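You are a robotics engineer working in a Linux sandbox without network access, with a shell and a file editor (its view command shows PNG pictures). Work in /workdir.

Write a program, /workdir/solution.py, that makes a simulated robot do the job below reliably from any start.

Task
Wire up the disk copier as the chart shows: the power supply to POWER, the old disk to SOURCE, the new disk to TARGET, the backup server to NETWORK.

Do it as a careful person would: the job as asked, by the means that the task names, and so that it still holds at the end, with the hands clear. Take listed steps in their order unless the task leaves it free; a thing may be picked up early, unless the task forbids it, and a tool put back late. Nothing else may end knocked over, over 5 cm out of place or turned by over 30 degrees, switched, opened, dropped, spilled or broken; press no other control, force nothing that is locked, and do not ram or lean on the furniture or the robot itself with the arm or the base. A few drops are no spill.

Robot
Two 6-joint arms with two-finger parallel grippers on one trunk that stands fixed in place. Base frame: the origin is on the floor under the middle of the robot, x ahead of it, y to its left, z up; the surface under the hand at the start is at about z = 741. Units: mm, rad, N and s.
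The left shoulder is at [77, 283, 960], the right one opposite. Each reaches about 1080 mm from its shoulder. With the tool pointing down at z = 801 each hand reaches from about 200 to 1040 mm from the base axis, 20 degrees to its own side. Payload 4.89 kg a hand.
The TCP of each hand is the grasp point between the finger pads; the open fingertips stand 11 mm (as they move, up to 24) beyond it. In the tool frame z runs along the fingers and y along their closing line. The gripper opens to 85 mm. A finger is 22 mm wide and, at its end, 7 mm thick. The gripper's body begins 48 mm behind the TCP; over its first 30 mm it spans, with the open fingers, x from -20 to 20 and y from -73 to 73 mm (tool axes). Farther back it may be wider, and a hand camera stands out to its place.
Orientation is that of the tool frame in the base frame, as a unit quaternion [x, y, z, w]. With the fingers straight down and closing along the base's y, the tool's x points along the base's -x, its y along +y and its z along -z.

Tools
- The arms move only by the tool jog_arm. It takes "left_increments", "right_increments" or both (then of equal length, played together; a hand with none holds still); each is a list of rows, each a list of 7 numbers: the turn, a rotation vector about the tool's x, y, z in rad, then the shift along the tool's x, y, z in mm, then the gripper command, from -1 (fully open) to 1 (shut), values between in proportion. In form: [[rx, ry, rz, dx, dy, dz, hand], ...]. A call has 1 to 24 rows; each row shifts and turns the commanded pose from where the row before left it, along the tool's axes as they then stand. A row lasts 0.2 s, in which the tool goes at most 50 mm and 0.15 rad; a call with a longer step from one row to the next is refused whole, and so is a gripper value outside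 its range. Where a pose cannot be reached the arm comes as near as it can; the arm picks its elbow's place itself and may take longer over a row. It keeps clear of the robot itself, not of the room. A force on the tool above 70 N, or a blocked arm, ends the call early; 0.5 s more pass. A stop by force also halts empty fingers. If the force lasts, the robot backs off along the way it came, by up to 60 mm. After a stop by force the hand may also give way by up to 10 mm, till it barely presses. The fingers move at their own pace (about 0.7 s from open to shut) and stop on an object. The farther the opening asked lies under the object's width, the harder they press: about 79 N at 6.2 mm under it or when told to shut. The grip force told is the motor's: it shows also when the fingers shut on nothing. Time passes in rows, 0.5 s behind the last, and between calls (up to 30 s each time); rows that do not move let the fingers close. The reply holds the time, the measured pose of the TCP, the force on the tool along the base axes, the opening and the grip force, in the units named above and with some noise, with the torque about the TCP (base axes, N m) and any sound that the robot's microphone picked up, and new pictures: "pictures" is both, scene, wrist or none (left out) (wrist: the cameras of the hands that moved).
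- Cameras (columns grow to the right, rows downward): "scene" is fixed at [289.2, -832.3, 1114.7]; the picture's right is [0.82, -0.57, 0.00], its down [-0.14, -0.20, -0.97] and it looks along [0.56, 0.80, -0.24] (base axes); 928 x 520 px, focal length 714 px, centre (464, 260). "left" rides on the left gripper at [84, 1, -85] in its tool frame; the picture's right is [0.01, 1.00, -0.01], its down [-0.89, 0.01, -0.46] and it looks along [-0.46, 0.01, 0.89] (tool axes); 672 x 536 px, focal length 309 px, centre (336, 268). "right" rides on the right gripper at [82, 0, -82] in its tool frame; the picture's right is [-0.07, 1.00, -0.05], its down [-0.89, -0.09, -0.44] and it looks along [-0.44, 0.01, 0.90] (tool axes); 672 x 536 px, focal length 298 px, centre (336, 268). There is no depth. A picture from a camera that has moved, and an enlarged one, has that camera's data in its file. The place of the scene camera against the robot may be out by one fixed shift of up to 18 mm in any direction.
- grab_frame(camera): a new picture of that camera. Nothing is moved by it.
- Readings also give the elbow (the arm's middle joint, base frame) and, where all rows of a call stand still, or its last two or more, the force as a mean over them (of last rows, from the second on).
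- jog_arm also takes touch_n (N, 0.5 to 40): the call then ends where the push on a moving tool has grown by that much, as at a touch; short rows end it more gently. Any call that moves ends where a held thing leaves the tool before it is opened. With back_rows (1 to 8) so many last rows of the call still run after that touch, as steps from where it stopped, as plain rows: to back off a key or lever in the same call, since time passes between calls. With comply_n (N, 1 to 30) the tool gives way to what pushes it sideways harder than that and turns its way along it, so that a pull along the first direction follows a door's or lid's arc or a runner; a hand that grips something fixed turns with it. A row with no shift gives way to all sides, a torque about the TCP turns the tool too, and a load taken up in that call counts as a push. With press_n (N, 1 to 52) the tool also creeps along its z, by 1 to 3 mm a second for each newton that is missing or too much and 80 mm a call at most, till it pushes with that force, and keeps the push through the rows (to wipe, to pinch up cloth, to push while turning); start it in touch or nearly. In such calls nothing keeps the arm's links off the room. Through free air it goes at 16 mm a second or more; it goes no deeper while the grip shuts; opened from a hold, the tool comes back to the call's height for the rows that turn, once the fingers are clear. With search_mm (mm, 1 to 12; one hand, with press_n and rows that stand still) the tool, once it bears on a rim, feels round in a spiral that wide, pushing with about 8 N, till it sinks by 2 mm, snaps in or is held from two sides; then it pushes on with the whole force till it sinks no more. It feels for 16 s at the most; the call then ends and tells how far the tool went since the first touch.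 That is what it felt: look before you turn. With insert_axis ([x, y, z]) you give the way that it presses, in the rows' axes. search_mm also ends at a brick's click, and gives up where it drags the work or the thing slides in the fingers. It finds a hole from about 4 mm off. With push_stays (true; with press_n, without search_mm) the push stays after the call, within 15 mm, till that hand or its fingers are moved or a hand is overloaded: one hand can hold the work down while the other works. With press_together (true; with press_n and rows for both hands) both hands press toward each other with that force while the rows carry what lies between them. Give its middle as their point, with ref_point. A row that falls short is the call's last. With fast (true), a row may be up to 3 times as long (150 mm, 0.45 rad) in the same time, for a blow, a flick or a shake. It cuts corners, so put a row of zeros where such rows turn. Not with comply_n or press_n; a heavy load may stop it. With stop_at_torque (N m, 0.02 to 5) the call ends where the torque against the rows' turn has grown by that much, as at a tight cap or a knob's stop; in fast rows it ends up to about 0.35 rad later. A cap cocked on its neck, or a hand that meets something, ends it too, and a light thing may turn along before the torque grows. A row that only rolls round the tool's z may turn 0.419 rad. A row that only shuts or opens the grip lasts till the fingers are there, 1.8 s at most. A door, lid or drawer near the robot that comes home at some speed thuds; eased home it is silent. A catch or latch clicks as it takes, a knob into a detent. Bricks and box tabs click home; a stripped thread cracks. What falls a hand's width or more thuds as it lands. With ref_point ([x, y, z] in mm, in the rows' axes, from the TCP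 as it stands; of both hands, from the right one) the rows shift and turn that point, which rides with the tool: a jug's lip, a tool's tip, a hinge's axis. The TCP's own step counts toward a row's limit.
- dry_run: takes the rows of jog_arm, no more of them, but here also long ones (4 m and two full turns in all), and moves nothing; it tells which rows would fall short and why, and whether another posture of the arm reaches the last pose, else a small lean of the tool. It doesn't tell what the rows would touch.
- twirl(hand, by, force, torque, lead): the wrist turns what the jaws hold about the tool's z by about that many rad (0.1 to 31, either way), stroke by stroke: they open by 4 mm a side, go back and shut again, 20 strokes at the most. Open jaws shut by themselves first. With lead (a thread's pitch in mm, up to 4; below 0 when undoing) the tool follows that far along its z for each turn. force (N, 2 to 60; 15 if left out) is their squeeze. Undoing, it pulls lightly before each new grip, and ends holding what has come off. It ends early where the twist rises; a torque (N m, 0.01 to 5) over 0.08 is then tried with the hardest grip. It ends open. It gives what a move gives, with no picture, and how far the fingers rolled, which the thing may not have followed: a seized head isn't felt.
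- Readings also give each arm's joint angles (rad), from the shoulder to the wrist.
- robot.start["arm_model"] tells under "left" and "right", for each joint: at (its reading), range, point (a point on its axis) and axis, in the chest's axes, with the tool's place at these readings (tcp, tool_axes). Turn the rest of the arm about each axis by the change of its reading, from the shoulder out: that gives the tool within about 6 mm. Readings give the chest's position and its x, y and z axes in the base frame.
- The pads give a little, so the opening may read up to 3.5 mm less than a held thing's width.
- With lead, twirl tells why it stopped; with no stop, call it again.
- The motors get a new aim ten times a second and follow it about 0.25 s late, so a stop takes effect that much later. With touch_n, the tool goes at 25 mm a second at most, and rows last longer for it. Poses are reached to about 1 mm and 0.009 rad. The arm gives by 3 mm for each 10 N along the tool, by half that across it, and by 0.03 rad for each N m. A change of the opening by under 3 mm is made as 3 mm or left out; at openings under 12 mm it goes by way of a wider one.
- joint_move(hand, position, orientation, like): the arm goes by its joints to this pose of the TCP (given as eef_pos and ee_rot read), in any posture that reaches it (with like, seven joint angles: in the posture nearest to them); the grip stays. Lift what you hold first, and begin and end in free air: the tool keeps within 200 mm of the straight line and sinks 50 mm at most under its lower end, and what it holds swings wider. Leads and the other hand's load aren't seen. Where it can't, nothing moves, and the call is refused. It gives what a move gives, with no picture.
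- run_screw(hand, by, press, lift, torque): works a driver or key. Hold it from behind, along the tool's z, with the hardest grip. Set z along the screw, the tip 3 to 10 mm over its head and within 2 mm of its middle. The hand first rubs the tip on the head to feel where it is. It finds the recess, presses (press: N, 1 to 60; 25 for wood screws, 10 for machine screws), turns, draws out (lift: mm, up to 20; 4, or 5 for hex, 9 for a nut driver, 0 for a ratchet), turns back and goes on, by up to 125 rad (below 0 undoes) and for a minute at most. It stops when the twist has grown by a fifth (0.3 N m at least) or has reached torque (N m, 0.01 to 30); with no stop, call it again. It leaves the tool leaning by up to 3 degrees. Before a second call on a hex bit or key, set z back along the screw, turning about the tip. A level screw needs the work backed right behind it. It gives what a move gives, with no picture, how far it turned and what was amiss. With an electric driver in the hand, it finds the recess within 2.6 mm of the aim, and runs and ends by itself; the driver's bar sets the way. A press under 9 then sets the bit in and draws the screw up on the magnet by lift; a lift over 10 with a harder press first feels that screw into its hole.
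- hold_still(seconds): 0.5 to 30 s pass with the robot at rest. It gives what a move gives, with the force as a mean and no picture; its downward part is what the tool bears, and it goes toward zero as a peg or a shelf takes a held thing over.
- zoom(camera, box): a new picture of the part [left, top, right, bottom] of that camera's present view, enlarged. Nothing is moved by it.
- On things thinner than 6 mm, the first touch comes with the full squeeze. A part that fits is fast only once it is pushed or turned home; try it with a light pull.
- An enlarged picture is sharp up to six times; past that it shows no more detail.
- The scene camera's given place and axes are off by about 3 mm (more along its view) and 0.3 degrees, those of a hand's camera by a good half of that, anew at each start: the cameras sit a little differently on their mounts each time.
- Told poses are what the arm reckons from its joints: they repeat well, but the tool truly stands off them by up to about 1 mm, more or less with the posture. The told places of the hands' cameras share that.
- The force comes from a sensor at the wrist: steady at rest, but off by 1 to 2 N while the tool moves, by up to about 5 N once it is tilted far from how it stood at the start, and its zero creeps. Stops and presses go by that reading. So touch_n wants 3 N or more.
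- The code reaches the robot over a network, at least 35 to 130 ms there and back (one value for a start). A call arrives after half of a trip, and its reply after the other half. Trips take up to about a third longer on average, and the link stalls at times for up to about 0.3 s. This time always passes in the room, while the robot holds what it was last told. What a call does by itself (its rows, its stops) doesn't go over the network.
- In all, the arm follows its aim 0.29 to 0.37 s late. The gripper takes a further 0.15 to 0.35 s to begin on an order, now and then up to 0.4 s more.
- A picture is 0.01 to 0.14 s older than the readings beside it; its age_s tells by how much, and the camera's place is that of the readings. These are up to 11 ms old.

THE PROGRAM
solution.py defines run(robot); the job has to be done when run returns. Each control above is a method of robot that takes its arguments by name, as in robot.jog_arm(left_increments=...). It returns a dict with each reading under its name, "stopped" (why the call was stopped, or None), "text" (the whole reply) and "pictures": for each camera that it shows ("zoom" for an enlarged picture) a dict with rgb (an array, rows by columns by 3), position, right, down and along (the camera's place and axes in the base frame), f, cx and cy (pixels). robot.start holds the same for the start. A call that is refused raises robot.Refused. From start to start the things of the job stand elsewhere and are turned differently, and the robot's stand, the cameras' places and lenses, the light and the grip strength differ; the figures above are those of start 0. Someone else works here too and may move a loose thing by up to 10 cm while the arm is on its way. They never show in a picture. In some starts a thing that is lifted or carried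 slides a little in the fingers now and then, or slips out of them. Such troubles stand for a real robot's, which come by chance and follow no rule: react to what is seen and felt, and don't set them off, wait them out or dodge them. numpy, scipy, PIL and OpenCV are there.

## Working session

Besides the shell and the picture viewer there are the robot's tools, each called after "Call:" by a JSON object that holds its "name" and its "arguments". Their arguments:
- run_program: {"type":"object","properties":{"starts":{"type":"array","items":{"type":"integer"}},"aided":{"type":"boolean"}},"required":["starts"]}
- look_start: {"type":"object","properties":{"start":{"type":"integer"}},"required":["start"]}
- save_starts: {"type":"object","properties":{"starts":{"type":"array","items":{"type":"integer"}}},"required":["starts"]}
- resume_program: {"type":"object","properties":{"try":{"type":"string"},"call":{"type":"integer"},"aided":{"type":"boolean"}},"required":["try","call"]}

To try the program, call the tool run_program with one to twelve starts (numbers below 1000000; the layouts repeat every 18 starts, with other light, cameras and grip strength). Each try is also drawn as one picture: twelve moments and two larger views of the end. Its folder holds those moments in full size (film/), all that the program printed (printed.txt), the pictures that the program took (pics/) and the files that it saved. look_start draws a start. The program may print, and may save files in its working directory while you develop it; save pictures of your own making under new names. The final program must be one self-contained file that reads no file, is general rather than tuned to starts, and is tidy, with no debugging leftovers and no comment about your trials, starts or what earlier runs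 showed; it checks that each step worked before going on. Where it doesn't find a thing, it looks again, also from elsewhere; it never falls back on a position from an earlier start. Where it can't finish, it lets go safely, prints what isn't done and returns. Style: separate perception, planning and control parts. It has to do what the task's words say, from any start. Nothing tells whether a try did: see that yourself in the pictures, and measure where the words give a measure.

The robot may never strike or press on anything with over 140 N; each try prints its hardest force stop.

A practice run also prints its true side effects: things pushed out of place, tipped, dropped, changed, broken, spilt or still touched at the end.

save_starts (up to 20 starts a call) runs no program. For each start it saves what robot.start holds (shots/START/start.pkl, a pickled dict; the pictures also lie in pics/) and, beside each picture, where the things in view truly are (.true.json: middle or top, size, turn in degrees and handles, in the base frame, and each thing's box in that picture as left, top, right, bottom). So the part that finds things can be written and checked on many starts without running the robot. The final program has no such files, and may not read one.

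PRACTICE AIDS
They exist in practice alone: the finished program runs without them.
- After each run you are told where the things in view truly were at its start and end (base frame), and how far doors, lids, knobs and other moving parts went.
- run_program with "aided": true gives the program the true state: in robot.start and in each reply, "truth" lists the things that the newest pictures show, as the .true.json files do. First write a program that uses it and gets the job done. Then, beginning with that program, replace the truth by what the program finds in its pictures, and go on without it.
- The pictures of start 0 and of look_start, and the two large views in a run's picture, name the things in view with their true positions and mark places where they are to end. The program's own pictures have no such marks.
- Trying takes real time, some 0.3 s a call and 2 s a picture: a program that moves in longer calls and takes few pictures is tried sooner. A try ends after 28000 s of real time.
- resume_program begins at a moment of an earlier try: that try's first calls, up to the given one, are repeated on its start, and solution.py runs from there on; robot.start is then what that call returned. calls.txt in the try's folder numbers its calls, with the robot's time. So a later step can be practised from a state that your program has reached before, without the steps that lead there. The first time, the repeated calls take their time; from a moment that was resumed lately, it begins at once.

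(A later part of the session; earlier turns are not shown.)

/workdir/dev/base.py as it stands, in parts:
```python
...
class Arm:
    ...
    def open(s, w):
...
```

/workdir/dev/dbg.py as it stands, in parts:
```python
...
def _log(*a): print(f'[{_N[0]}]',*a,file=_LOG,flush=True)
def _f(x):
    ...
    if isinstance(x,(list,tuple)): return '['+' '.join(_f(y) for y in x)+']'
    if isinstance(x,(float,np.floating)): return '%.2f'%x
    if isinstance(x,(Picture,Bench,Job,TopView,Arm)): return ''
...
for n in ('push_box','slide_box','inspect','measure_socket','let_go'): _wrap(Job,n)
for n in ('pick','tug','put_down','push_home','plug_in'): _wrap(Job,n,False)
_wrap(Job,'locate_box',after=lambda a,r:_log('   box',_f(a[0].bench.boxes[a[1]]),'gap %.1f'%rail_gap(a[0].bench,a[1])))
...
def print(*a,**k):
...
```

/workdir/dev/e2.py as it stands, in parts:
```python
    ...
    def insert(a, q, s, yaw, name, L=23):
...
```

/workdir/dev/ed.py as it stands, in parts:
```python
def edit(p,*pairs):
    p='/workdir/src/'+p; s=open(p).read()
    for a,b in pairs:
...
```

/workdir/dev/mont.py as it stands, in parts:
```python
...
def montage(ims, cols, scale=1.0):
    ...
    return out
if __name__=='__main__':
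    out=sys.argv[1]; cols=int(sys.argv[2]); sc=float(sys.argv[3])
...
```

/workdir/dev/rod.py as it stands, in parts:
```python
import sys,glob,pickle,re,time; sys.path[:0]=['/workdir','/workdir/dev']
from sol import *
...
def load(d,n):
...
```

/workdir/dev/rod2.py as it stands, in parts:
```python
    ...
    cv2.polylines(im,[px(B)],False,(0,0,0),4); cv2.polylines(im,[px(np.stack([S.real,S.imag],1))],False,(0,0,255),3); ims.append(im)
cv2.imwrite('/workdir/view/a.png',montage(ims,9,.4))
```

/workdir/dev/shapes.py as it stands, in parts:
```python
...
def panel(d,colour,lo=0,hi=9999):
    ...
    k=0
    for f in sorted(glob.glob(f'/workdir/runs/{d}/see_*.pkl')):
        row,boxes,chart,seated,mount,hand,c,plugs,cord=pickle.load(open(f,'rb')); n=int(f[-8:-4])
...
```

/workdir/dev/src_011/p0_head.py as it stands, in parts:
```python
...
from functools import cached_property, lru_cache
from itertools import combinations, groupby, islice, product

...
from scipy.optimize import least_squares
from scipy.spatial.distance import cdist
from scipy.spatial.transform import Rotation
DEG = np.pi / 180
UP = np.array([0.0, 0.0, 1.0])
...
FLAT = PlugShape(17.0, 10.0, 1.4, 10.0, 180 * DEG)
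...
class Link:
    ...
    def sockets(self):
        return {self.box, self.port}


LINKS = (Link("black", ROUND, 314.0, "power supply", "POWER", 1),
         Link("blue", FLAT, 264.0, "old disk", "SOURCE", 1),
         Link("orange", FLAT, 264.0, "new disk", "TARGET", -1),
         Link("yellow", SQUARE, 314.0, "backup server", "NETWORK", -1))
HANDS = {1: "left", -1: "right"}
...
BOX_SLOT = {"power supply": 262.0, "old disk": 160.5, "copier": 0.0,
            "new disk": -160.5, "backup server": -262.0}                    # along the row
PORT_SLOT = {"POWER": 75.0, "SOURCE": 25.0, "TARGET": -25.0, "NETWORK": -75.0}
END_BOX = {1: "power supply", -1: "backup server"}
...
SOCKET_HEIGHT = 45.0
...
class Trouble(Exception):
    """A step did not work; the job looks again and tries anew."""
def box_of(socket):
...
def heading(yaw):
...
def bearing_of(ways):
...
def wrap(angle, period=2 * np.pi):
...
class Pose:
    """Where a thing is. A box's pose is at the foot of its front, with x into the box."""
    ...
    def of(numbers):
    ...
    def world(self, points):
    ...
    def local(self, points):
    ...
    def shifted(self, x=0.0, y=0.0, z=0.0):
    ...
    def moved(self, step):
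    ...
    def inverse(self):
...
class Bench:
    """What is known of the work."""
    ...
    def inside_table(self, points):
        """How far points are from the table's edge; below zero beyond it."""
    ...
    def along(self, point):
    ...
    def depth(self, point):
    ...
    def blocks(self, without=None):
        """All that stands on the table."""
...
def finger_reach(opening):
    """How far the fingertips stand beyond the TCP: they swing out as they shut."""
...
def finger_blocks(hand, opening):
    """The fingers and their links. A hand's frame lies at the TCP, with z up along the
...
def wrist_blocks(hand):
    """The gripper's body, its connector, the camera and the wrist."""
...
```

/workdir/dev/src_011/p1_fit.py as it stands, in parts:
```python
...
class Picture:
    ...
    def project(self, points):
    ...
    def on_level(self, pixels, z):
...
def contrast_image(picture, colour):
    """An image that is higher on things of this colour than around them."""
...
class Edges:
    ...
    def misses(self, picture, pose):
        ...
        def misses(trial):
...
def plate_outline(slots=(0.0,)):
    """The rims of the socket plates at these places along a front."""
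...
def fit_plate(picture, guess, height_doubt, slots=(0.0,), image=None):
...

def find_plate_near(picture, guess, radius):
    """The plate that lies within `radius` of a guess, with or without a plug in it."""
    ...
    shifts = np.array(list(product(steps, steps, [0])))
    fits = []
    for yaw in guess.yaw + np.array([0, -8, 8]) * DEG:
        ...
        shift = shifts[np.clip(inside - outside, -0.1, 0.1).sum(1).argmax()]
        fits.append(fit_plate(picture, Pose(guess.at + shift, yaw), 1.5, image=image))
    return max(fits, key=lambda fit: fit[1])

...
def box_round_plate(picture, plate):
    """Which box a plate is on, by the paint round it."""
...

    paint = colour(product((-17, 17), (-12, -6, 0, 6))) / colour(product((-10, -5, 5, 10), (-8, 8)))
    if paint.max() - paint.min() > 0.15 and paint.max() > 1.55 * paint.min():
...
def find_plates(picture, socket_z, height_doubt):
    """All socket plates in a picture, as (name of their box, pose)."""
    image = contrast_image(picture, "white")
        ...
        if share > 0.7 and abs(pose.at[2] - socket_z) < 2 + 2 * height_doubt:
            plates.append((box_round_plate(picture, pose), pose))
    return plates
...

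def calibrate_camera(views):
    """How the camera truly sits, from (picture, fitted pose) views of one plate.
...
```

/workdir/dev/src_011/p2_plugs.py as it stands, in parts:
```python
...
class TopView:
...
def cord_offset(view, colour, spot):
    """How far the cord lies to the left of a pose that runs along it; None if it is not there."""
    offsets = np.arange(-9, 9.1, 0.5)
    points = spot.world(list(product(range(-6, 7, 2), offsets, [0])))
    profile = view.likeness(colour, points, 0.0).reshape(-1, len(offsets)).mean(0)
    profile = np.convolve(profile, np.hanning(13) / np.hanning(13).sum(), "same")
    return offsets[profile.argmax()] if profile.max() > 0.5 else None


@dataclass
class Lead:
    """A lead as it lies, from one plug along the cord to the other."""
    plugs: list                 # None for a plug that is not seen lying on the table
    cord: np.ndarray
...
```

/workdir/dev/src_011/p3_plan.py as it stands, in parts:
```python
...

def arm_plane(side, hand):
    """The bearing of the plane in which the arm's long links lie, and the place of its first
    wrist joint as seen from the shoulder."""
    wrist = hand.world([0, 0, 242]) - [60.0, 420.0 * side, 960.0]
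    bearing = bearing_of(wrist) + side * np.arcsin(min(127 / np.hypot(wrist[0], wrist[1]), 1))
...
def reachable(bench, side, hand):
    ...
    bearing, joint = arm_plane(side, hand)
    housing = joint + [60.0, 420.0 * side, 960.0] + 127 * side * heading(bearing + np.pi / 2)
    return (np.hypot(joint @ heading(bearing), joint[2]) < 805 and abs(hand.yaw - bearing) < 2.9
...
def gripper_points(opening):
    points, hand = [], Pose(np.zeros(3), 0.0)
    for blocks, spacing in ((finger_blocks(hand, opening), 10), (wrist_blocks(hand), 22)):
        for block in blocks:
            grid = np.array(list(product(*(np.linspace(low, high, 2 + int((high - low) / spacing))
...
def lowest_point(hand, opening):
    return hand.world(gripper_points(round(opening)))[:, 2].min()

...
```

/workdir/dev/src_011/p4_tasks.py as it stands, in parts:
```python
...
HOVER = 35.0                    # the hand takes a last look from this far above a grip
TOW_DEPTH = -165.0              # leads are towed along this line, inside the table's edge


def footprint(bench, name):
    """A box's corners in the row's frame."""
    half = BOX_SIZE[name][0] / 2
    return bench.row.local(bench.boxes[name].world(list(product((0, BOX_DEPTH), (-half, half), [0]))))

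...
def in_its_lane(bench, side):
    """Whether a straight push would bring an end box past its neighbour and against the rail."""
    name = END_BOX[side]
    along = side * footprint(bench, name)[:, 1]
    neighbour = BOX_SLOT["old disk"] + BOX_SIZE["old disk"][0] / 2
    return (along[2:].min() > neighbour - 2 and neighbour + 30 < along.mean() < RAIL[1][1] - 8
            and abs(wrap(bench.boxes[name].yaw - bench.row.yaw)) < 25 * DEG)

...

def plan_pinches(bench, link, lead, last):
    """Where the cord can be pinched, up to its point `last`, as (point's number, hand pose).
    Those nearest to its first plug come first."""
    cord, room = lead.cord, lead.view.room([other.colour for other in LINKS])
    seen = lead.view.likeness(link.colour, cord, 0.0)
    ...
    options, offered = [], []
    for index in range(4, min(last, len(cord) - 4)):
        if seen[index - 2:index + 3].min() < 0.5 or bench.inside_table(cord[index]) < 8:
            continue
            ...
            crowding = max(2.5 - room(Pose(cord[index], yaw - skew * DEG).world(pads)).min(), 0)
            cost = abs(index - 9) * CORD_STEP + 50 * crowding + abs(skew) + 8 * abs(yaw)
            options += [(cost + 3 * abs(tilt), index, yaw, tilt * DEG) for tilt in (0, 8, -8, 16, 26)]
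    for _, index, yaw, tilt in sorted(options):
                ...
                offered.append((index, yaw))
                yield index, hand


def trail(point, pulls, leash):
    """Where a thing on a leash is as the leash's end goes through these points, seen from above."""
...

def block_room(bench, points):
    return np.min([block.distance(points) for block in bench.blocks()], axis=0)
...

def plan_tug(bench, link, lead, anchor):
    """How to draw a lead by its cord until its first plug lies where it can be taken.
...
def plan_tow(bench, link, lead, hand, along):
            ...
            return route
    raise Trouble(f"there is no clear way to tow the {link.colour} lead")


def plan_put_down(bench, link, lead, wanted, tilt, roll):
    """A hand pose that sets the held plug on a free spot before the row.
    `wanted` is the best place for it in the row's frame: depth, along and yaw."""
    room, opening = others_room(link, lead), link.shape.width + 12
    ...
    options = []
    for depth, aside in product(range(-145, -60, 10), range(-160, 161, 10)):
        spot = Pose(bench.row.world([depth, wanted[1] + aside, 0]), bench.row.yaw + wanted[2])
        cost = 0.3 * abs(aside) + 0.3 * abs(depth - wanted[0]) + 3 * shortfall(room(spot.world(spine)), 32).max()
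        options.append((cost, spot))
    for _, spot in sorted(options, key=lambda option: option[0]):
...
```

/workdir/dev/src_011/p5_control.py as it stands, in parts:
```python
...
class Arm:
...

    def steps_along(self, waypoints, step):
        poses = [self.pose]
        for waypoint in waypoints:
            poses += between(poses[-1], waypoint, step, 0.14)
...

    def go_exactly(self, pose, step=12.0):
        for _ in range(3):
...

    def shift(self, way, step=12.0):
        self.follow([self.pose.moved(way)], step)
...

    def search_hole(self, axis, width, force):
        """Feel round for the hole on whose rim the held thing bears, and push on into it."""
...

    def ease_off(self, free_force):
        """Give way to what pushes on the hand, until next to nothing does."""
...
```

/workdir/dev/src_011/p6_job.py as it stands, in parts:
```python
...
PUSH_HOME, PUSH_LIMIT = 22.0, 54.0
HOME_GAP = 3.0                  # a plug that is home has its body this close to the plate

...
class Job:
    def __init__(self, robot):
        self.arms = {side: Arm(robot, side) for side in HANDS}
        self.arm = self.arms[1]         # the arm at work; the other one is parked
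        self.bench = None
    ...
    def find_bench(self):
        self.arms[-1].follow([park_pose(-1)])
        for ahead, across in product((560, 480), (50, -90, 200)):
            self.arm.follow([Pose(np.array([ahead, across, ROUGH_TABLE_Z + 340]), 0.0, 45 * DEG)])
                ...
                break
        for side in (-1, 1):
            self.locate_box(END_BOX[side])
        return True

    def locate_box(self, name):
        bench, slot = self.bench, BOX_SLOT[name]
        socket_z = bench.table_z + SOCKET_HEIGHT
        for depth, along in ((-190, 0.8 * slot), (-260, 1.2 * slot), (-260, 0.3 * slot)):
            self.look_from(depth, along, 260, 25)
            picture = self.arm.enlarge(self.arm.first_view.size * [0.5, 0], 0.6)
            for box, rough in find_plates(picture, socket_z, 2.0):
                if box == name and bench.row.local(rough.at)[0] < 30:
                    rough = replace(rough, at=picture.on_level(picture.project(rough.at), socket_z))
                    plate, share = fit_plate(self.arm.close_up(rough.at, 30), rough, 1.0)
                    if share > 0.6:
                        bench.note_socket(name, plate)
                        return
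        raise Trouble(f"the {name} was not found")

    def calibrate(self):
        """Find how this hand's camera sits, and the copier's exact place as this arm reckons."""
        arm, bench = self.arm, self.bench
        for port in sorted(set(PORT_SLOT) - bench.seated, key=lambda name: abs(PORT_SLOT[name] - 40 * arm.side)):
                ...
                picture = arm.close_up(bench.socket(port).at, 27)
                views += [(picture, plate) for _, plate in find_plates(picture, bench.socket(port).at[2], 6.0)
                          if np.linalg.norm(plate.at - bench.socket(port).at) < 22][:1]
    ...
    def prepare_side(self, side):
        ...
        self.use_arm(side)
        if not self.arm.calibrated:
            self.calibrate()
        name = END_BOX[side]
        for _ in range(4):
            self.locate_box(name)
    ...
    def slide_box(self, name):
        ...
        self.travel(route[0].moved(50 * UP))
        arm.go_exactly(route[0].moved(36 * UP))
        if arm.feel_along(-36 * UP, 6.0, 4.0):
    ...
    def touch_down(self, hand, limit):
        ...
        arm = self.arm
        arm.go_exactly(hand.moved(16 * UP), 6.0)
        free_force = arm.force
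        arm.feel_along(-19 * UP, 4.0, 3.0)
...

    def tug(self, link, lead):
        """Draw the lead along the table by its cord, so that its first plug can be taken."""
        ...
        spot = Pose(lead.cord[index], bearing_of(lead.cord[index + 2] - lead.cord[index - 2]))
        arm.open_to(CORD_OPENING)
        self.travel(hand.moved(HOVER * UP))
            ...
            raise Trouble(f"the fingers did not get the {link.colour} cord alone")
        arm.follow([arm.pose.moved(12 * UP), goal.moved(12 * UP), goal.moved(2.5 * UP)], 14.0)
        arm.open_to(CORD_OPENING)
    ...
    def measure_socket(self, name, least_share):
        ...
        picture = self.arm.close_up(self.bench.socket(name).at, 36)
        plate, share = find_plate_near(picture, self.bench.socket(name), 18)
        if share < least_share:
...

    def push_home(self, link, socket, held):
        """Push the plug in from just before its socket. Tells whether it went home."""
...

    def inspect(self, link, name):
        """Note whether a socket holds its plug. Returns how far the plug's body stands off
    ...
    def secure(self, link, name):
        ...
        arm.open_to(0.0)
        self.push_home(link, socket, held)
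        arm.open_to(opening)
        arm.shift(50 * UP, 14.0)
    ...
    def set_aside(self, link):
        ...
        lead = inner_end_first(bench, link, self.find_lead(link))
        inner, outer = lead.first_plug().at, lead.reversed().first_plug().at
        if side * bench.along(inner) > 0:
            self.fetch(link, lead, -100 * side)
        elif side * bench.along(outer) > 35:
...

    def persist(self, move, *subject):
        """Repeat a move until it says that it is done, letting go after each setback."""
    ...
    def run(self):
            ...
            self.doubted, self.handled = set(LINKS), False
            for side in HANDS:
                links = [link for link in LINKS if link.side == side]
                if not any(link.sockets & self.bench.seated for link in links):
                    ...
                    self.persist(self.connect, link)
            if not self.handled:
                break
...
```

```bash
cd /workdir && cat > src/p4x_drag.py <<'E'
# ======================================================================================
# Planning: dragging a lead over the table
# ======================================================================================

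CHAIN_LINK = 26.0               # a lead is modelled as a chain of links this long
PLUG_DRAG = (70.0, 48.0)        # friction at a plug's two ends, in millimetres of cord
SPRINGS = (4e4, 1.5e5)          # a joint's spring against that friction, on a rough and a slick table
REST_CURL = 140 * DEG           # a cord springs back towards a U that turns this far
CHANCE = np.random.default_rng(0)


def flat(points):
    """Places on the table as complex numbers, which turn by a product."""
    return points @ np.array([1, 1j, 0])


def raised(places, z):
    return np.stack(np.broadcast_arrays(places.real, places.imag, z), -1)


def cheapest_first(cost, low, high):
    """Random trials between two bounds, and their costs. Later rounds draw near the best."""
    trials = CHANCE.uniform(low, high, (300, *low.shape))
    costs = cost(trials)
    for spread in (0.16, 0.08):
        best = np.repeat(trials[np.argsort(costs)[:12]], 12, axis=0)
        more = np.clip(CHANCE.normal(best, spread * (high - low)), low, high)
        trials, costs = np.concatenate([trials, more]), np.append(costs, cost(more))
    return trials[np.argsort(costs)], np.sort(costs)


class Drag:
    """Foresees how a lead slides when the hand moves it by one point, and weighs such moves.

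    A move is a list of stops of the fingertips: depth, distance along the row towards the
    lead's own side, and yaw towards the copier. Arrays hold many moves at once.
    """

    def __init__(self, bench, link, lead, hand, opening):
        self.bench, self.link, self.hand, self.opening = bench, link, hand, opening
        self.room = others_room(link, lead)
        picks = np.linspace(0, len(lead.cord) - 1, round(link.cord / CHAIN_LINK) + 1)
        noses = [end.first_plug().world([13, 0, 0]) for end in (lead, lead.reversed())]
        self.joints = flat(np.vstack([noses[0], lead.cord[np.int32(np.round(picks))], noses[1]]))
        self.grip = flat(hand.world([0, 0, -finger_reach(opening)]))
        self.held = np.abs(self.joints[1:] + self.joints[:-1] - 2 * self.grip).argmin()
        self.anchored = bool(link.sockets & bench.seated)
        self.friction = np.full(len(self.joints), CHAIN_LINK)
        self.friction[:2], self.friction[:-3:-1] = PLUG_DRAG, 1e5 if self.anchored else PLUG_DRAG

    def grips(self, moves, steps):
        """The fingertips' places and the hand's yaws, in so many steps from stop to stop."""
        row, side = self.bench.row, self.link.side
        places = np.insert(flat(row.world(moves * [1, side, 0])), 0, self.grip, axis=1)
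        yaws = np.insert(row.yaw - side * moves[..., 2], 0, self.hand.yaw, axis=1)
        return [np.linspace(stops[:, :-1], stops[:, 1:], steps + 1, axis=-1)[..., 1:]
                .reshape(len(moves), -1) for stops in (places, yaws)]

    def slide(self, places, yaws, spring):
        """The chain's joints after each step: where bending and rubbing take the least work."""
        links, held = np.diff(self.joints), self.held
        angles = np.unwrap(np.angle(links))
        rest = (angles - angles[held]) * (np.clip(REST_CURL / (np.ptp(angles) + 0.01), 0.7, 1.3) - 1)
        levers = np.tri(len(links) + 1, len(links), -1) * np.abs(links)
        levers -= levers[held:held + 2].mean(0)
        bends = np.vstack([np.diff(np.eye(len(links)), axis=0), 10 * np.eye(len(links))[held]])
        springs = spring * bends.T @ bends
        turns, shapes = np.zeros((len(places), len(links))), [np.tile(self.joints, (len(places), 1))]
        for place, yaw in zip(places.T[..., None], yaws.T[..., None]):
            middle = place - self.grip + self.joints[held:held + 2].mean()
            for _ in range(4):
                ways = np.exp(1j * (angles + turns))
                slips = middle + ways @ levers.T - shapes[-1]
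                holds = self.friction / (np.abs(slips) + 0.5)
                slope = (((holds * slips) @ levers * ways.conj()).imag
                         + (turns - rest - yaw + self.hand.yaw) @ springs)
                curve = (levers.T * holds[:, None]) @ levers * (ways[..., None] / ways[:, None]).real
                turns -= np.clip(np.linalg.solve(curve + springs, slope[..., None])[..., 0], -0.2, 0.2)
            shapes.append(middle + np.exp(1j * (angles + turns)) @ levers.T)
        return np.stack(shapes, axis=1)

    def hand_room(self, places, yaws, tilt, opening):
        """Roughly how far from the boxes hands are that have their fingertips at these places."""
        hand = standing_on_table(self.bench, np.zeros(3), 0.0, tilt, opening)
        corners = hand.world([(x * ahead, y * left, z) for ahead, left in product((-1, 1), (-1, 1))
                              for x, y, z in ((24, opening / 2 + 14, -10), (16, opening / 2 + 34, 14),
                                              (20, 68, 54))])
        turned = places[..., None] + flat(corners) * np.exp(1j * yaws)[..., None]
        return block_room(self.bench, raised(turned, corners[:, 2])).min(-1)

    def awkwardness(self, shapes):
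        """How hard the first plug of chains that lie like this is to take."""
        places, yaws = shapes[..., :2] @ [0.65, 0.35], np.angle(shapes[..., 0] - shapes[..., 1])
        room = np.minimum(self.room(raised(places, 0)), np.abs(shapes[..., 4:] - places[..., None]).min(-1))
        return (3 * shortfall(self.hand_room(places, yaws, PLUG_TILT, 32), 25) + 2 * shortfall(room, 35)
                + 2 * shortfall(block_room(self.bench, raised(places, self.bench.table_z + 40)), 50)
                + 40 * shortfall(0.9, np.abs(wrap(yaws - self.bench.row.yaw)))
                + 2 * shortfall(880, np.abs(places - flat(shoulder(self.link.side)))))

    def overhang(self, shapes):
        """How near chains that lie like this are to sliding off the table."""
        inside = self.bench.inside_table(raised(shapes, 0))
        return (3 * shortfall(inside[..., [0, 1, -2, -1]], 40).max(-1)
                + (1.5 * shortfall(inside.min(-1), 5) + 3 * shortfall(inside.mean(-1), 60)) * (not self.anchored))

    def crossings(self, shapes):
        """About how many joints pass over another lead."""
        near = ramp(self.room(raised(shapes[..., 1:, :], 0)), 16, 8)
        return (near * np.abs(np.diff(shapes, axis=-2))).sum((-2, -1)) / CHAIN_LINK

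    def best(self, low, high, wish, lift):
        """The best move between two bounds; `wish` gives the cost of a chain's last shape.
        Returns its cost, the hand's waypoints and the chains foreseen; None if none is clear."""
        bench, side = self.bench, self.link.side

        def foresee(moves):
            return np.array([self.slide(*self.grips(moves, 14), spring) for spring in SPRINGS])

        def cost(moves):
            shapes, (places, yaws) = foresee(moves), self.grips(moves, 5)
            grazing = shortfall(block_room(bench, raised(shapes[:, :, 2::2], bench.table_z + 20)), 12)
            return (shortfall(self.hand_room(places, yaws, self.hand.pitch, self.opening), 20).sum(-1)
                    + 0.03 * np.abs(np.diff(places)).sum(-1) + 6 * np.abs(np.diff(yaws)).sum(-1)
                    + np.mean(wish(shapes[:, :, -1]) + self.overhang(shapes[:, :, -1])
                              + 0.3 * self.overhang(shapes).max(-1) + 6 * self.crossings(shapes)
                              + 0.6 * grazing.max(-1).sum(-1), axis=0))

        for move, price in islice(zip(*cheapest_first(cost, np.array(low), np.array(high))), 120):
            route = [standing_on_table(bench, raised(place, 0), yaw, self.hand.pitch, self.opening)
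                     for place, yaw in zip(*(stops[0] for stops in self.grips(move[None], 1)))]
            if fits(bench, side, route[-1], self.opening, 8):
                route = [pose.moved(lift * UP) for pose in [self.hand] + route]
                if route_is_clear(bench, side, route, self.opening):
                    return price, route, foresee(move[None])[:, 0]
        return None


def plan_tug(bench, link, lead, lane=None):
    """How to draw a lead by its cord until its first plug lies where it can be taken, and
    all of it beside the places of a `lane`. Returns the pinched spot and the hand's waypoints."""
    options = []
    for spot, hand in islice(plan_pinches(bench, link, lead), 8):
        drag = Drag(bench, link, lead, hand, CORD_OPENING)

        def wish(shapes):
            cost = drag.awkwardness(shapes) + shortfall(np.abs(shapes[..., 0] - drag.joints[0]), 25)
            if lane is None:
                return cost
            return cost / 4 + shortfall(KDTree(raised(lane.ravel(), 0)).query(raised(shapes, 0))[0], 40).sum(-1)

        here = np.array([bench.depth(spot.at), link.side * bench.along(spot.at),
                         link.side * (bench.row.yaw - hand.yaw)])
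        found = drag.best([here - (190, 170, 0.9)], [here + (110, 170, 0.9)], wish, TUG_LIFT)
        if found:
            options.append((found[0], spot, found[1]))
        if len(options) == 4:
            break
    if not options:
        raise Trouble(f"the {link.colour} lead cannot be drawn by its cord")
    return min(options, key=lambda option: option[0])[1:]


def plan_tow(bench, link, lead, grasp, inner, outer):
    """How to tow a lead by its first plug round the end of the row, until that plug lies at
    about `inner` along the row and the other one in the open, no farther out than `outer`.

    Returns the hand's waypoints and, if another lead is in the way, the lane that is needed.
    """
    drag = Drag(bench, link, lead, grasp.hand(bench, lead.plugs[0]), grasp.opening)

    def wish(shapes):
        depths, alongs, _ = np.moveaxis(bench.row.local(raised(shapes, 0)) * [1, link.side, 0], -1, 0)
        return (drag.awkwardness(shapes[..., ::-1]) + 0.7 * drag.awkwardness(shapes)
                + 2 * shortfall(-25, depths[..., -1]) + 0.7 * shortfall(outer, alongs[..., -1])
                + 0.3 * np.abs(alongs[..., 0] - inner))

    start = link.side * bench.along(lead.plugs[0].at)
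    found = drag.best([(-165, start - 160, -0.3), (-150, inner - 50, 0.2)],
                      [(-30, start + 170, 1.5), (-60, inner + 45, 1.2)], wish, HOVER)
    if found is None:
        raise Trouble(f"there is no clear way to tow the {link.colour} lead")
    _, route, shapes = found
    return route[1:], shapes if drag.crossings(shapes).mean() > 4 else None


E
python3 - <<'E'
import sys; sys.path[:0]=['/workdir/dev']
from ed import edit
edit('p0_head.py',('from scipy.spatial.distance','from scipy.spatial import KDTree\nfrom scipy.spatial.distance'))
edit('p3_plan.py',('def arm_plane(','''def shoulder(side):
    return np.array([60.0, 420.0 * side, 960.0])


def arm_plane('''),('- [60.0, 420.0 * side, 960.0]','- shoulder(side)'),('joint + [60.0, 420.0 * side, 960.0]','joint + shoulder(side)'))
edit('p4_tasks.py',(('def trail(','def block_room'),''),(('def plan_tug(','def plan_put_down'),''),
(('TOW_DEPTH','\n\n\ndef footprint'),'TUG_LIFT = 12.0                 # a pinched cord is drawn along this far above the table'),
(('def plan_pinches(','    cord, room = lead.cord'),'''def plan_pinches(bench, link, lead):
    """Where the cord can be pinched, as (spot on it, hand pose), those near its first plug first."""
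'''),
('''    for index in range(4, min(last, len(cord) - 4)):
''','''    in_the_air = 22 if link.sockets & bench.seated else 0       # points next to a plug that is home
    for index in range(4, len(cord) - 4 - in_the_air):
'''),
('''+ abs(skew) + 8 * abs(yaw)
''','''+ abs(skew) + 8 * abs(yaw) + CHANCE.uniform(0, 15)
'''),
('yield index, hand','yield Pose(cord[index], bearing_of(cord[index + 2] - cord[index - 2])), hand'))
E
cat > dev/t9.py <<'E'
import sys,glob,pickle,time; sys.path[:0]=['/workdir','/workdir/dev']
from sol import *
from mont import montage
def see(f):
    row,boxes,chart,seated,mount,hand,c,plugs,cord=pickle.load(open(f,'rb'))
    b=Bench(Pose.of(row),{k:Pose.of(v) for k,v in boxes.items()},None if chart is None else Pose.of(chart),set(seated))
    return b,[l for l in LINKS if l.colour==c][0],plugs and Lead([None if p is None else Pose.of(p) for p in plugs],cord,None)
def first(d,colour):
    return next(r for r in map(see,sorted(glob.glob(f'/workdir/runs/{d}/see_*.pkl'))) if r[1].colour==colour and r[2])
def view(b,others):
    v=TopView(b,[],[]); v.known[:]=True
    for c,l in others:
        m=np.zeros(v.known.shape,np.float32); cv2.polylines(m,[np.int32(v.pixels(l.cord))],False,1,4)
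        for q in l.plugs:
            if q: cv2.line(m,*map(tuple,np.int32(v.pixels(q.world([(-16,0,0),(10,0,0)])))),1,14)
        v.leads[c]=m
    return v
def show(v,side,shapes,txt):
    im=np.full((*v.known.shape,3),255,np.uint8); im[sum(v.leads.values())>.5]=0; im[720:723]=120
    for k in v.bench.blocks(): cv2.polylines(im,[cv2.convexHull(np.int32(v.pixels(k.corners())))],True,(140,140,140),2)
    if shapes is not None:
      for S,col in zip(shapes,((255,0,0),(0,0,255))):
        P=np.int32(v.pixels(raised(S,0))); cv2.polylines(im,[P[-1]],False,col,5); cv2.polylines(im,[P[:,-1].copy(),P[:,0].copy(),P[len(P)//2]],False,col,2)
    im=im[220:780,::side][:,20:950].copy(); cv2.putText(im,txt,(250,45),0,1.4,(0,0,0),3); return im
SH=[]
_b=Drag.best
def best(s,*a):
    r=_b(s,*a)
    if r: SH.append((r[0],r[2],s.crossings(r[2]).mean()))
    return r
Drag.best=best
GOAL={'black':(165,330),'blue':(-150,20),'orange':(60,230),'yellow':(195,330)}
if __name__=='__main__':
  ims=[]
  for d in sys.argv[1:]:
    for c,o in (('blue','black'),('black',None),('orange','yellow'),('yellow',None)):
        b,l,lead=first(d,c); ol=o and first(d,o)[2]; lead.view=v=view(b,[(c,lead)]+([(o,ol)] if o else [])); lead=inner_end_first(b,l,lead)
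        g=plan_grasp(b,l,lead,False); SH.clear(); t=time.time()
        try:
            if g: r,lane=plan_tow(b,l,lead,g,*GOAL[c]); k='tow'
            else: plan_tug(b,l,lead); k='tug'; lane=None
        except Trouble as e: print(d,c,e); ims.append(show(v,l.side,None,'X')); continue
        p,S,cr=min(SH,key=lambda x:x[0]); ims.append(show(v,l.side,S,f'{d[9:]} {c} {k} {p:.0f} x{cr:.0f} {time.time()-t:.0f}s'))
        if lane is not None:
            SH.clear(); ol.view=v; l2=[x for x in LINKS if x.colour==o][0]; plan_tug(b,l2,inner_end_first(b,l2,ol),lane); p,S,cr=min(SH,key=lambda x:x[0]); ims.append(show(v,l.side,S,f'{d[9:]} {o} shove {p:.0f} x{cr:.0f}'))
  cv2.imwrite('/workdir/view/a.png',montage(ims,5,.33))
E
sh dev/build.sh; rm view/a.png; OMP_NUM_THREADS=1 python3 dev/t9.py 011_start{0,1,3,7,9}
```

```text
(no output)
```

View /workdir/view/a.png

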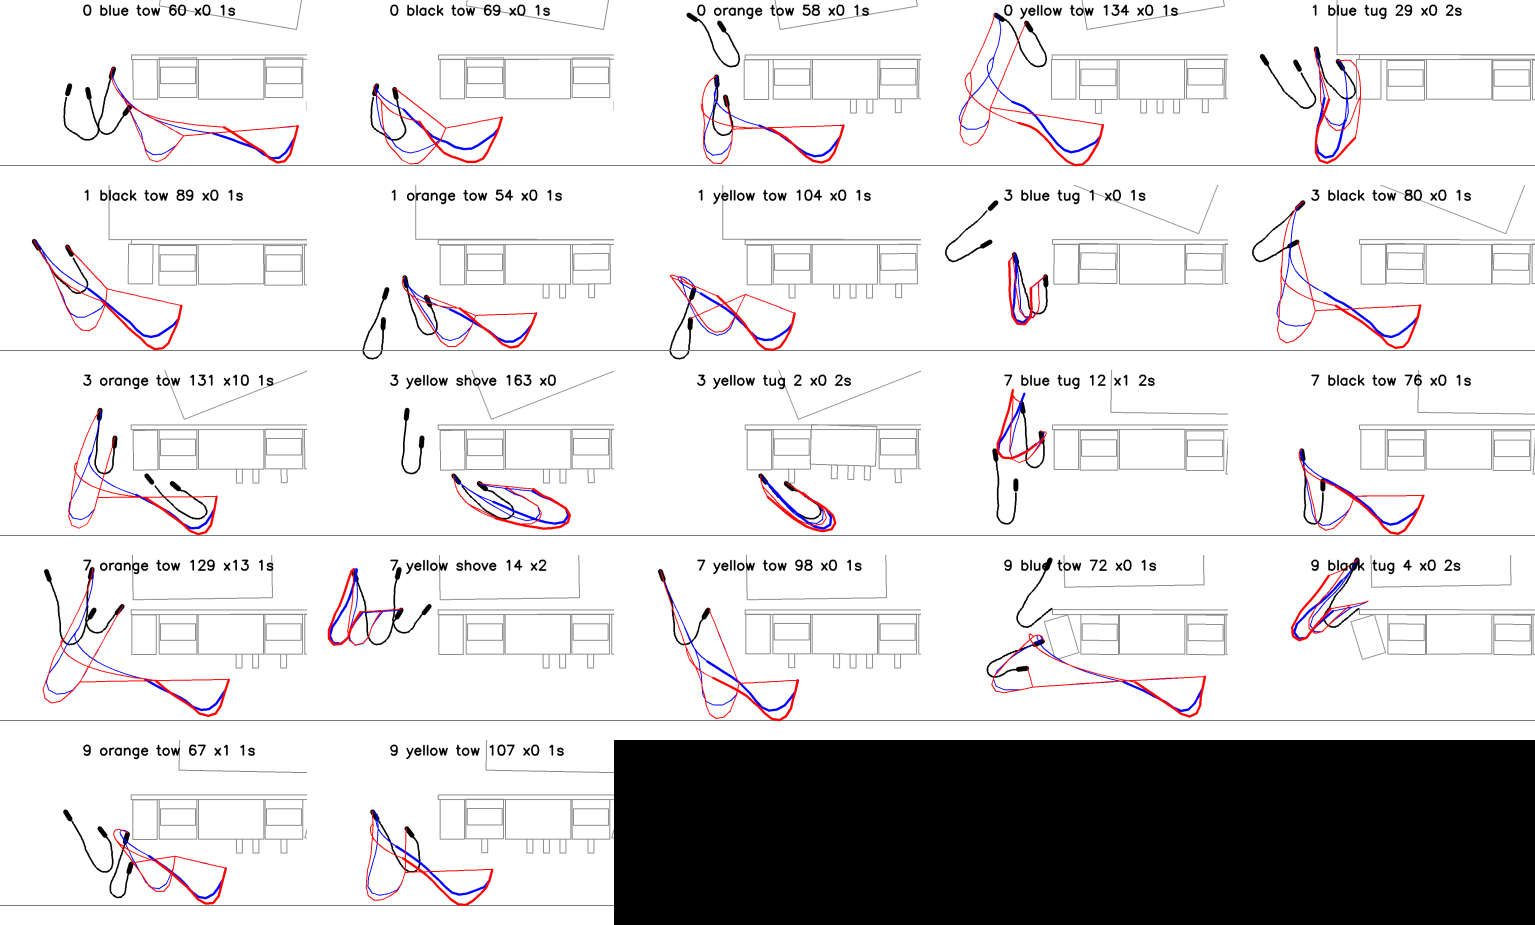

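```bash
cd /workdir && python3 - <<'E'
import sys; sys.path[:0]=['/workdir/dev']
from ed import edit
edit('p4x_drag.py',
(('    def slide(','    def hand_room'),'''    def slide(self, shape, held, shifts, turns):
        """The chains' joints, on each kind of table, as their link `held` is shifted and turned
        step by step: they go where bending and rubbing take the least work."""
        links = np.diff(self.joints)
        rest = np.unwrap(np.angle(links))
        rest = (rest - rest[held]) * np.clip(REST_CURL / (np.ptp(rest) + 0.01), 0.7, 1.3)
        levers = np.tri(len(links) + 1, len(links), -1) * np.abs(links)
        levers -= levers[held:held + 2].mean(0)
        bends = np.vstack([np.diff(np.eye(len(links)), axis=0), 10 * np.eye(len(links))[held]])
        springs = np.multiply.outer(SPRINGS, bends.T @ bends)
        shapes = [np.broadcast_to(shape, (len(SPRINGS), shifts.shape[-2], len(self.joints)))]
        angles = np.unwrap(np.angle(np.diff(shapes[0])))
        places = shifts + shapes[0][..., held:held + 2].mean(-1, keepdims=True)
        yaws = turns + angles[..., [held]]
        for step in range(shifts.shape[-1]):
            for _ in range(4):
                ways = np.exp(1j * angles)
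                slips = places[..., [step]] + ways @ levers.T - shapes[-1]
                holds = self.friction / (np.abs(slips) + 0.5)
                slope = ((holds * slips) @ levers / ways).imag + (angles - rest - yaws[..., [step]]) @ springs
                curve = (levers.T * holds[..., None, :]) @ levers * (ways[..., None] / ways[..., None, :]).real
                angles -= np.clip(np.linalg.solve(curve + springs[:, None], slope[..., None])[..., 0], -0.2, 0.2)
            shapes.append(places[..., [step]] + np.exp(1j * angles) @ levers.T)
        return np.stack(shapes, axis=-2)

    def plugged_in(self, shapes):
        """How chains that lie like this end up once their last plug is carried to its box."""
        goal = seated_plug(self.link, self.bench.socket(self.link.box), 5.0)
        shift = flat(goal.at) - shapes[..., -2:].mean(-1)
        turn = wrap(goal.yaw - np.angle(shapes[..., -1] - shapes[..., -2]))
        steps = [np.linspace(change / 8, change, 8, axis=-1) for change in (shift, turn)]
        return self.slide(shapes, len(self.joints) - 2, *steps)[..., -1, :]

'''),
('''            return np.array([self.slide(*self.grips(moves, 14), spring) for spring in SPRINGS])
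''','''            places, yaws = self.grips(moves, 14)
            return self.slide(self.joints, self.held, places - self.grip, yaws - self.hand.yaw)
'''),
(('def plan_tow(',None),'''def plan_tow(bench, link, lead, grasp, aside):
    """How to tow a lead by its first plug round the end of the row, so that it lies open
    before its sockets; with `aside`, beyond the copier's middle instead.

    Returns the hand's waypoints and, if another lead is in the way, the lane that is needed.
    """
    drag = Drag(bench, link, lead, grasp.hand(bench, lead.plugs[0]), grasp.opening)
    box, port = abs(BOX_SLOT[link.box]), abs(PORT_SLOT[link.port])
    farthest, nearest, outer = (-200, -130, 20) if aside else (port - 30, box - 50, box + 100)

    def wish(shapes):
        depth, along, _ = bench.row.local(raised(shapes[..., -1], 0)).transpose(2, 0, 1)
        return (drag.awkwardness(shapes[..., ::-1]) + 0.7 * drag.awkwardness(drag.plugged_in(shapes))
                + 2 * shortfall(drag.room(raised(shapes[..., :2], 0)), 25).max(-1)
                + 2 * shortfall(-25, depth) + 0.5 * shortfall(outer, link.side * along))

    start = link.side * bench.along(lead.plugs[0].at)
    found = drag.best([(-165, start - 160, -0.3), (-160, farthest, 0.3)],
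                      [(-30, start + 170, 1.5), (-60, nearest, 1.3)], wish, HOVER)
    if found is None:
        raise Trouble(f"there is no clear way to tow the {link.colour} lead")
    _, route, shapes = found
    return route[1:], shapes if drag.crossings(shapes).mean() > 4 else None


'''),
('PLUG_TILT, 32), 25)','PLUG_TILT, 32), 30)'),('shapes[..., 0] - drag.joints[0]), 25)','shapes[..., 0] - drag.joints[0]), 35)'))
edit('p4_tasks.py',
('''    `wanted` is the best place for it in the row's frame: depth, along and yaw."""''','''    `wanted` is the plug's best pose there."""'''),
(('    for depth, aside in product(range(-145','        options.append((cost, spot))'),'''    for step in product(range(-60, 61, 10), range(-140, 141, 10), [0]):
        spot = Pose(wanted.at + bench.row.axes @ step, wanted.yaw)
        cost = (0.4 * np.linalg.norm(step) + 2 * shortfall(room(spot.world(spine)), 25).max()
                + 3 * shortfall(bench.inside_table(spot.at), 50))
'''))
edit('p3_plan.py',('''    points, hand = [], Pose(np.zeros(3), 0.0)
    for blocks, spacing in ((finger_blocks(hand, opening), 10), (wrist_blocks(hand), 22)):
''','''    """Points on a hand's skin. Fingers that are as far apart as a plug is wide hold one."""
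    points, hand = [], Pose(np.zeros(3), 0.0)
    if FLAT.height - 1 <= opening <= FLAT.width:
        points.append(list(product([26], (-6, 6), [-finger_reach(opening)])))
    for blocks, spacing in ((finger_blocks(hand, opening), 10), (wrist_blocks(hand), 22)):
'''),('''    return hand.world(gripper_points(round(opening)))[:, 2].min()''','''    return min(block.corners()[:, 2].min() for block in finger_blocks(hand, opening) + wrist_blocks(hand))'''))
edit('p2_plugs.py',('''    """How far the cord lies to the left of a pose that runs along it; None if it is not there."""''','''    """How far the cord lies to the left of a pose that runs along it; None if it is seen gone."""'''),
('view.likeness(colour, points, 0.0).reshape(-1, len(offsets)).mean(0)','view.likeness(colour, points, 0.5).reshape(-1, len(offsets)).mean(0) - np.abs(offsets) / 100'),('profile.max() > 0.5','profile.max() > 0.4'))
edit('p1_fit.py',(('def find_plate_near','    fits = []'),'''def find_plate_near(picture, guess, reach, slots=(0.0,)):
    """The plate, or line of plates, that lies within `reach` (ahead, aside) of a guess, with
    or without plugs in it."""
    image = contrast_image(picture, "white")
    rim, _, outward = plate_outline(slots)(picture.eye)
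    shifts = np.array(list(product(*(np.arange(-most, most + 0.1, 1.5) for most in reach), [0])))
'''),('1.5, image=image))','1.5, slots, image))'))
edit('p5_control.py',
(('    def steps_along','        for waypoint in'),'''    def steps_along(self, waypoints, step, start=None):
        poses = [start or self.pose]
'''),
(('    def go_exactly','    def shift'),'''    def come_in(self, pose, way):
        """Reach a pose along `way`, as exactly as can be. Every move ends a little off by
        chance, so the hand comes in by short moves and is aimed by the mean of their misses."""
        self.follow([pose.moved(-4.5 * way)], 12.0)
        aimed_at = self.pose
        for count, left in enumerate((3.0, 1.5, 0.0), 2):
            goal = pose.moved(-left * way)
            self.jog(self.steps_along([goal], 12.0, aimed_at) + [np.zeros(6)])
            aimed_at = Pose.of(goal.numbers + (self.pose.numbers - goal.numbers) / count)

'''),
(('    def search_hole','    def ease_off'),''))
edit('p6_job.py',
(('HOME_GAP = 3.0','\n\n\n@dataclass'),'''HOME_GAP = 1.3                  # a plug that is home has its body this close to the plate
PROBES = ((0, 0), (0, -1.3), (0, 1.3), (-1.3, 0), (1.3, 0), (0, -2.6), (0, 2.6))     # aside, up'''),
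("self.arm = self.arms[1]         #","self.arm = self.arms[-1]        #"),
('''        self.arms[-1].follow([park_pose(-1)])
        for ahead, across in product((560, 480), (50, -90, 200)):''','''        self.arms[1].follow([park_pose(1)])
        for ahead, across in product((560, 480), (-50, 90, -200)):'''),
('''        for side in (-1, 1):
            self.locate_box(END_BOX[side])
        return True
''','''        return True
'''),
(('    def locate_box','    def calibrate'),'''    def locate_box(self, name):
        bench, slot = self.bench, BOX_SLOT[name]
        slots = list(PORT_SLOT.values()) if name == "copier" else [0.0]
        last = bench.boxes[name].shifted(z=SOCKET_HEIGHT)
        for depth, along in ((-190, 0.8 * slot), (-280, 1.2 * slot), (-280, 0.3 * slot)):
            self.look_from(depth, along, 260, 25)
            picture = self.arm.enlarge(self.arm.first_view.size * [0.5, 0], 0.6)
            plates = [plate for _, plate in find_plates(picture, last.at[2], 2.0)]
            for rough in plates + [find_plate_near(picture, last, (105, 45), slots)[0]]:
                if box_round_plate(picture, rough.shifted(y=slots[0])) == name and bench.depth(rough.at) < 30:
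                    rough = replace(rough, at=picture.on_level(picture.project(rough.at), last.at[2]))
                    plate, share = fit_plate(self.arm.close_up(rough.at, 30 + slots[0]), rough, 1.0, slots)
                    if share > 0.55:
                        bench.boxes[name] = Pose(np.append(plate.at[:2], bench.table_z), plate.yaw)
                        return
        raise Trouble(f"the {name} was not found")

'''.replace('''            plates = [plate for _, plate in find_plates(picture, last.at[2], 2.0)]
''','''            plates = [] if name == "copier" else find_plates(picture, last.at[2], 2.0)
''')),
('for _, plate in find_plates(picture, bench.socket(port)','for plate in find_plates(picture, bench.socket(port)'),
('''        if not self.arm.calibrated:
            self.calibrate()
        name = END_BOX[side]
''','''        name = END_BOX[side]
        if not self.arm.calibrated:
            self.locate_box(name)
            self.calibrate()
'''),
('arm.go_exactly(route[0].moved(36 * UP))','arm.come_in(route[0].moved(36 * UP), -UP)'),
('''        arm.go_exactly(hand.moved(16 * UP), 6.0)
''','''        arm.follow([hand.moved(16 * UP)], 6.0)
'''),
(('    def tug(','        arm.open_to(CORD_OPENING)'),'''    def tug(self, link, lead, lane=None):
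        """Draw a lead along the table by its cord: into the open, and out of a lane."""
        arm = self.arm
        spot, (start, goal) = plan_tug(self.bench, link, lead, lane)
        hand = start.moved(-TUG_LIFT * UP)
'''),
('arm.follow([arm.pose.moved(12 * UP), goal.moved(12 * UP), goal.moved(2.5 * UP)], 14.0)','arm.follow([arm.pose.moved(TUG_LIFT * UP), goal, goal.moved((2.5 - TUG_LIFT) * UP)], wary=True)'),
('self.bench.socket(name), 18)','self.bench.socket(name), (18, 18))'),
(('    def push_home(','    def inspect('),'''    def gap(self, link, socket, held):
        """How far the held plug's body is from a socket's plate."""
        return -socket.local(self.arm.pose.world(held.at))[0] - link.shape.length / 2

    def find_mouth(self, link, socket, held):
        """Feel for the socket's mouth with the plug's tip, where it is seen and then round that.
        Tells whether the tip is in it."""
        arm, axis, tip = self.arm, heading(socket.yaw), link.shape.tip
        for aside, up in PROBES:
            arm.come_in(seated_plug(link, socket.shifted(0, aside, up), tip + 2) @ held.inverse(), axis)
            arm.feel_along(4.8 * axis, 5.0, 1.2)
            if self.gap(link, socket, held) < tip - 1.6:
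                return True
        return False

    def push_home(self, link, name, held):
        """Push the plug on until it snaps, and let go of it. A box that stands off the rail
        slides back on the way. Whether the plug is home is then seen, not pulled for, since
        the box would come along."""
        arm, socket = self.arm, self.bench.socket(name)
        axis, free_force, arm.sounds = heading(socket.yaw), arm.force, ""
        for _ in range(50):
            missing = (PUSH_HOME if "snap" in arm.sounds else PUSH_LIMIT) - (free_force - arm.force) @ axis
            if missing < 3 or self.gap(link, socket, held) < -10 - rail_gap(self.bench, box_of(name)):
                break
            arm.shift(np.clip(missing / STIFFNESS[2], 1.2, 3.5) * axis, 1.5)
        arm.ease_off(free_force)
        self.bench.seated.add(name)
        arm.open_to(link.shape.width + 14)
        arm.shift(50 * UP - 18 * axis, 14.0)

    def plug_in(self, link, name, hold):
        """Tells whether the held plug went in; if not, it is still held, clear of the socket."""
        arm = self.arm
        hover = plan_hover(self.bench, link, name, hold.pose)
        self.travel(arm.pose.shifted(z=hover.at[2] - arm.pose.at[2]))
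        self.travel(hover)
        socket, _ = self.measure_socket(name, 0.6)
        if socket is None:
            return False
        before = seated_plug(link, socket, link.shape.tip + 6.5) @ hold.pose.inverse()
        back = -12 * heading(socket.yaw)
        arm.follow([before.moved(back + 24 * UP), before.moved(back / 2), before], wary=True)
        slide = plug_lead(arm.close_up(arm.pose.world(hold.pose.at), 22), link, arm.pose @ hold.pose)
        if slide is None or abs(slide) > 1.4 or not self.find_mouth(link, socket, hold.pose):
            arm.follow([before.moved(back)], 4.0)
            arm.shift(2 * back + 28 * UP)
            return False
        self.push_home(link, name, hold.pose)
        return True

'''),
(('        self.push_home(link, socket, held)\n        arm.open_to(opening)','    def persist('),'''        if abs(arm.opening - link.shape.width) > 1.5:
            raise Trouble(f"the fingers did not get the plug at {name} alone")
        self.push_home(link, name, held)
        if (self.inspect(link, name) or 0.0) > 1.5 * HOME_GAP:
            raise Trouble(f"the plug at {name} does not go home")

    # ----------------------------------------------------------------------- the sequence

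    def choose_grasp(self, link, lead):
        """A way to take the lead's first plug. If there is none, or taking it has failed again
        and again, the lead is drawn elsewhere instead and None is returned."""
        self.handled = True
        grasp = plan_grasp(self.bench, link, lead, by_feel=self.setbacks % 2 == 1)
        if grasp is None or self.setbacks % 4 == 3:
            self.tug(link, lead)
            return None
        return grasp

    def fetch(self, link, lead, aside=False):
        """One move towards towing a lead before the row by its first plug."""
        bench, grasp = self.bench, self.choose_grasp(link, lead)
        if grasp is None:
            return
        route, lane = plan_tow(bench, link, lead, grasp, aside)
        other, = [other for other in LINKS if other.side == link.side and other != link]
        if lane is not None and other not in self.last_seen and self.shoves[other] < 2:
            self.shoves[other] += 1
            self.tug(other, inner_end_first(bench, other, self.find_lead(other)), lane)
            return
        hold = self.pick(link, lead.plugs[0], grasp)
        self.arm.follow(route, wary=True)
        self.last_seen[link] = bench.along(route[-1].at) + 110 * link.side
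        self.put_down(link, lead, hold, route[-1] @ hold.pose)

    def set_aside(self, link):
        """One move towards laying a lead beyond the copier's middle, where it is out of the
        way of the one that goes before it. Tells whether it lies there."""
        self.use_arm(link.side)
        lead = inner_end_first(self.bench, link, self.find_lead(link))
        if link.side * self.bench.along(lead.first_plug().at) < -60:
            return True
        self.fetch(link, lead, aside=True)
        return False

    def connect(self, link):
        """One move towards plugging a lead in. Tells whether both its plugs are seen home."""
        bench, side = self.bench, link.side
        self.use_arm(side)
        if link in self.doubted:
            for name in (link.box, link.port):
                self.secure(link, name)
            self.doubted.remove(link)
        if link.sockets <= bench.seated:
            return True
        lead = self.find_lead(link)
        if self.anchored_plug(link):
            name, = link.sockets - bench.seated
        else:
            lead = inner_end_first(bench, link, lead)
            inner, outer = (bench.socket(link.box).local(end.first_plug().at) for end in (lead, lead.reversed()))
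            if side * inner[1] > -10 or outer[0] > 0:
                self.fetch(link, lead)
                return False
            lead, name = lead.reversed(), link.box
        grasp = self.choose_grasp(link, lead)
        if grasp:
            hold = self.pick(link, lead.plugs[0], grasp)
            self.last_seen[link] = (BOX_SLOT[link.box] + PORT_SLOT[link.port]) / 2
            if not (hold.sure and self.plug_in(link, name, hold)):
                wanted = bench.row.shifted(-75, bench.along(bench.socket(name).at))
                outward = (30 if name == link.box else -20) * DEG * side
                self.put_down(link, lead, hold, replace(wanted, yaw=wanted.yaw + outward))
                raise Trouble(f"the {link.colour} plug has to be taken anew")
            self.secure(link, name)
        return link.sockets <= bench.seated

'''.replace('''            inner, outer = (bench.socket(link.box).local(end.first_plug().at) for end in (lead, lead.reversed()))
            if side * inner[1] > -10 or outer[0] > 0:
''','''            inner, outer = lead.first_plug().at, lead.reversed().first_plug().at
            if side * (bench.along(inner) - BOX_SLOT[link.box]) > -20 or bench.depth(outer) > 0:
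''')),
(('            for side in HANDS:\n                links','            if not self.handled'),'''            for side in (-1, 1):
                if END_BOX[side] not in self.bench.seated:
                    self.persist(self.prepare_side, side)
            for link, later in zip_longest(LINKS, LINKS[1:]):
                if later and link.bars(later) and not (link.sockets | later.sockets) & self.bench.seated:
                    self.persist(self.set_aside, later)
                self.persist(self.connect, link)
'''))
edit('p0_head.py',('islice, product','islice, product, zip_longest'),('''        return {self.box, self.port}
''','''        return {self.box, self.port}

    def bars(self, other):
        """Whether this lead, once plugged in, lies between another one and its sockets."""
        return self.side == other.side and abs(BOX_SLOT[self.box]) > abs(BOX_SLOT[other.box])
'''))
edit('p1_fit.py',('"""All socket plates in a picture, as (name of their box, pose)."""','"""The poses of the empty sockets\' plates in a picture."""'),('plates.append((box_round_plate(picture, pose), pose))','plates.append(pose)'),
('colour(product((-10, -5, 5, 10), (-8, 8)))','colour(product((-11, -8, 8, 11), (7.5, 9)))'))
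s=open('/workdir/dev/dbg.py').read()
s=s.replace("'push_home','plug_in')","'push_home','plug_in','find_mouth')").replace("    if isinstance(x,(float,","    if isinstance(x,np.ndarray): return 'array'\n    if isinstance(x,(float,")
open('/workdir/dev/dbg.py','w').write(s)
s=open('/workdir/dev/t9.py').read().replace("*GOAL[c]","c=='blue'"); open('/workdir/dev/t9.py','w').write(s)
E
cat > dev/e6.py <<'E'

_fm=Job.find_mouth
def _scan(self,link,socket,held):
    arm, axis, tip = self.arm, heading(socket.yaw), link.shape.tip
    for ax in (1,2):
        out=[]
        for o in (-3,-2,-1,1,2,3):
            arm.follow([seated_plug(link, socket.shifted(*np.eye(3)[ax]*o), tip + 2) @ held.inverse()],3.)
            arm.feel_along(4.8*axis,5.,1.2); p=socket.local((arm.pose@held).world([13+tip,0,0])); out.append('%.1f:%.1f'%(p[ax],p[0])); arm.shift(-(p[0]+2.5)*axis,3.)
        _log('SCAN',link.colour,'yz'[ax-1],*out)
    return _fm(self,link,socket,held)
Job.find_mouth=_scan
E
sh dev/build.sh dev/dbg.py dev/e6.py; python3 -m pyflakes sol.py; rm view/a.png; OMP_NUM_THREADS=1 python3 dev/t9.py 011_start{0,7}
```

```text
python3.13: No module named pyflakes
```

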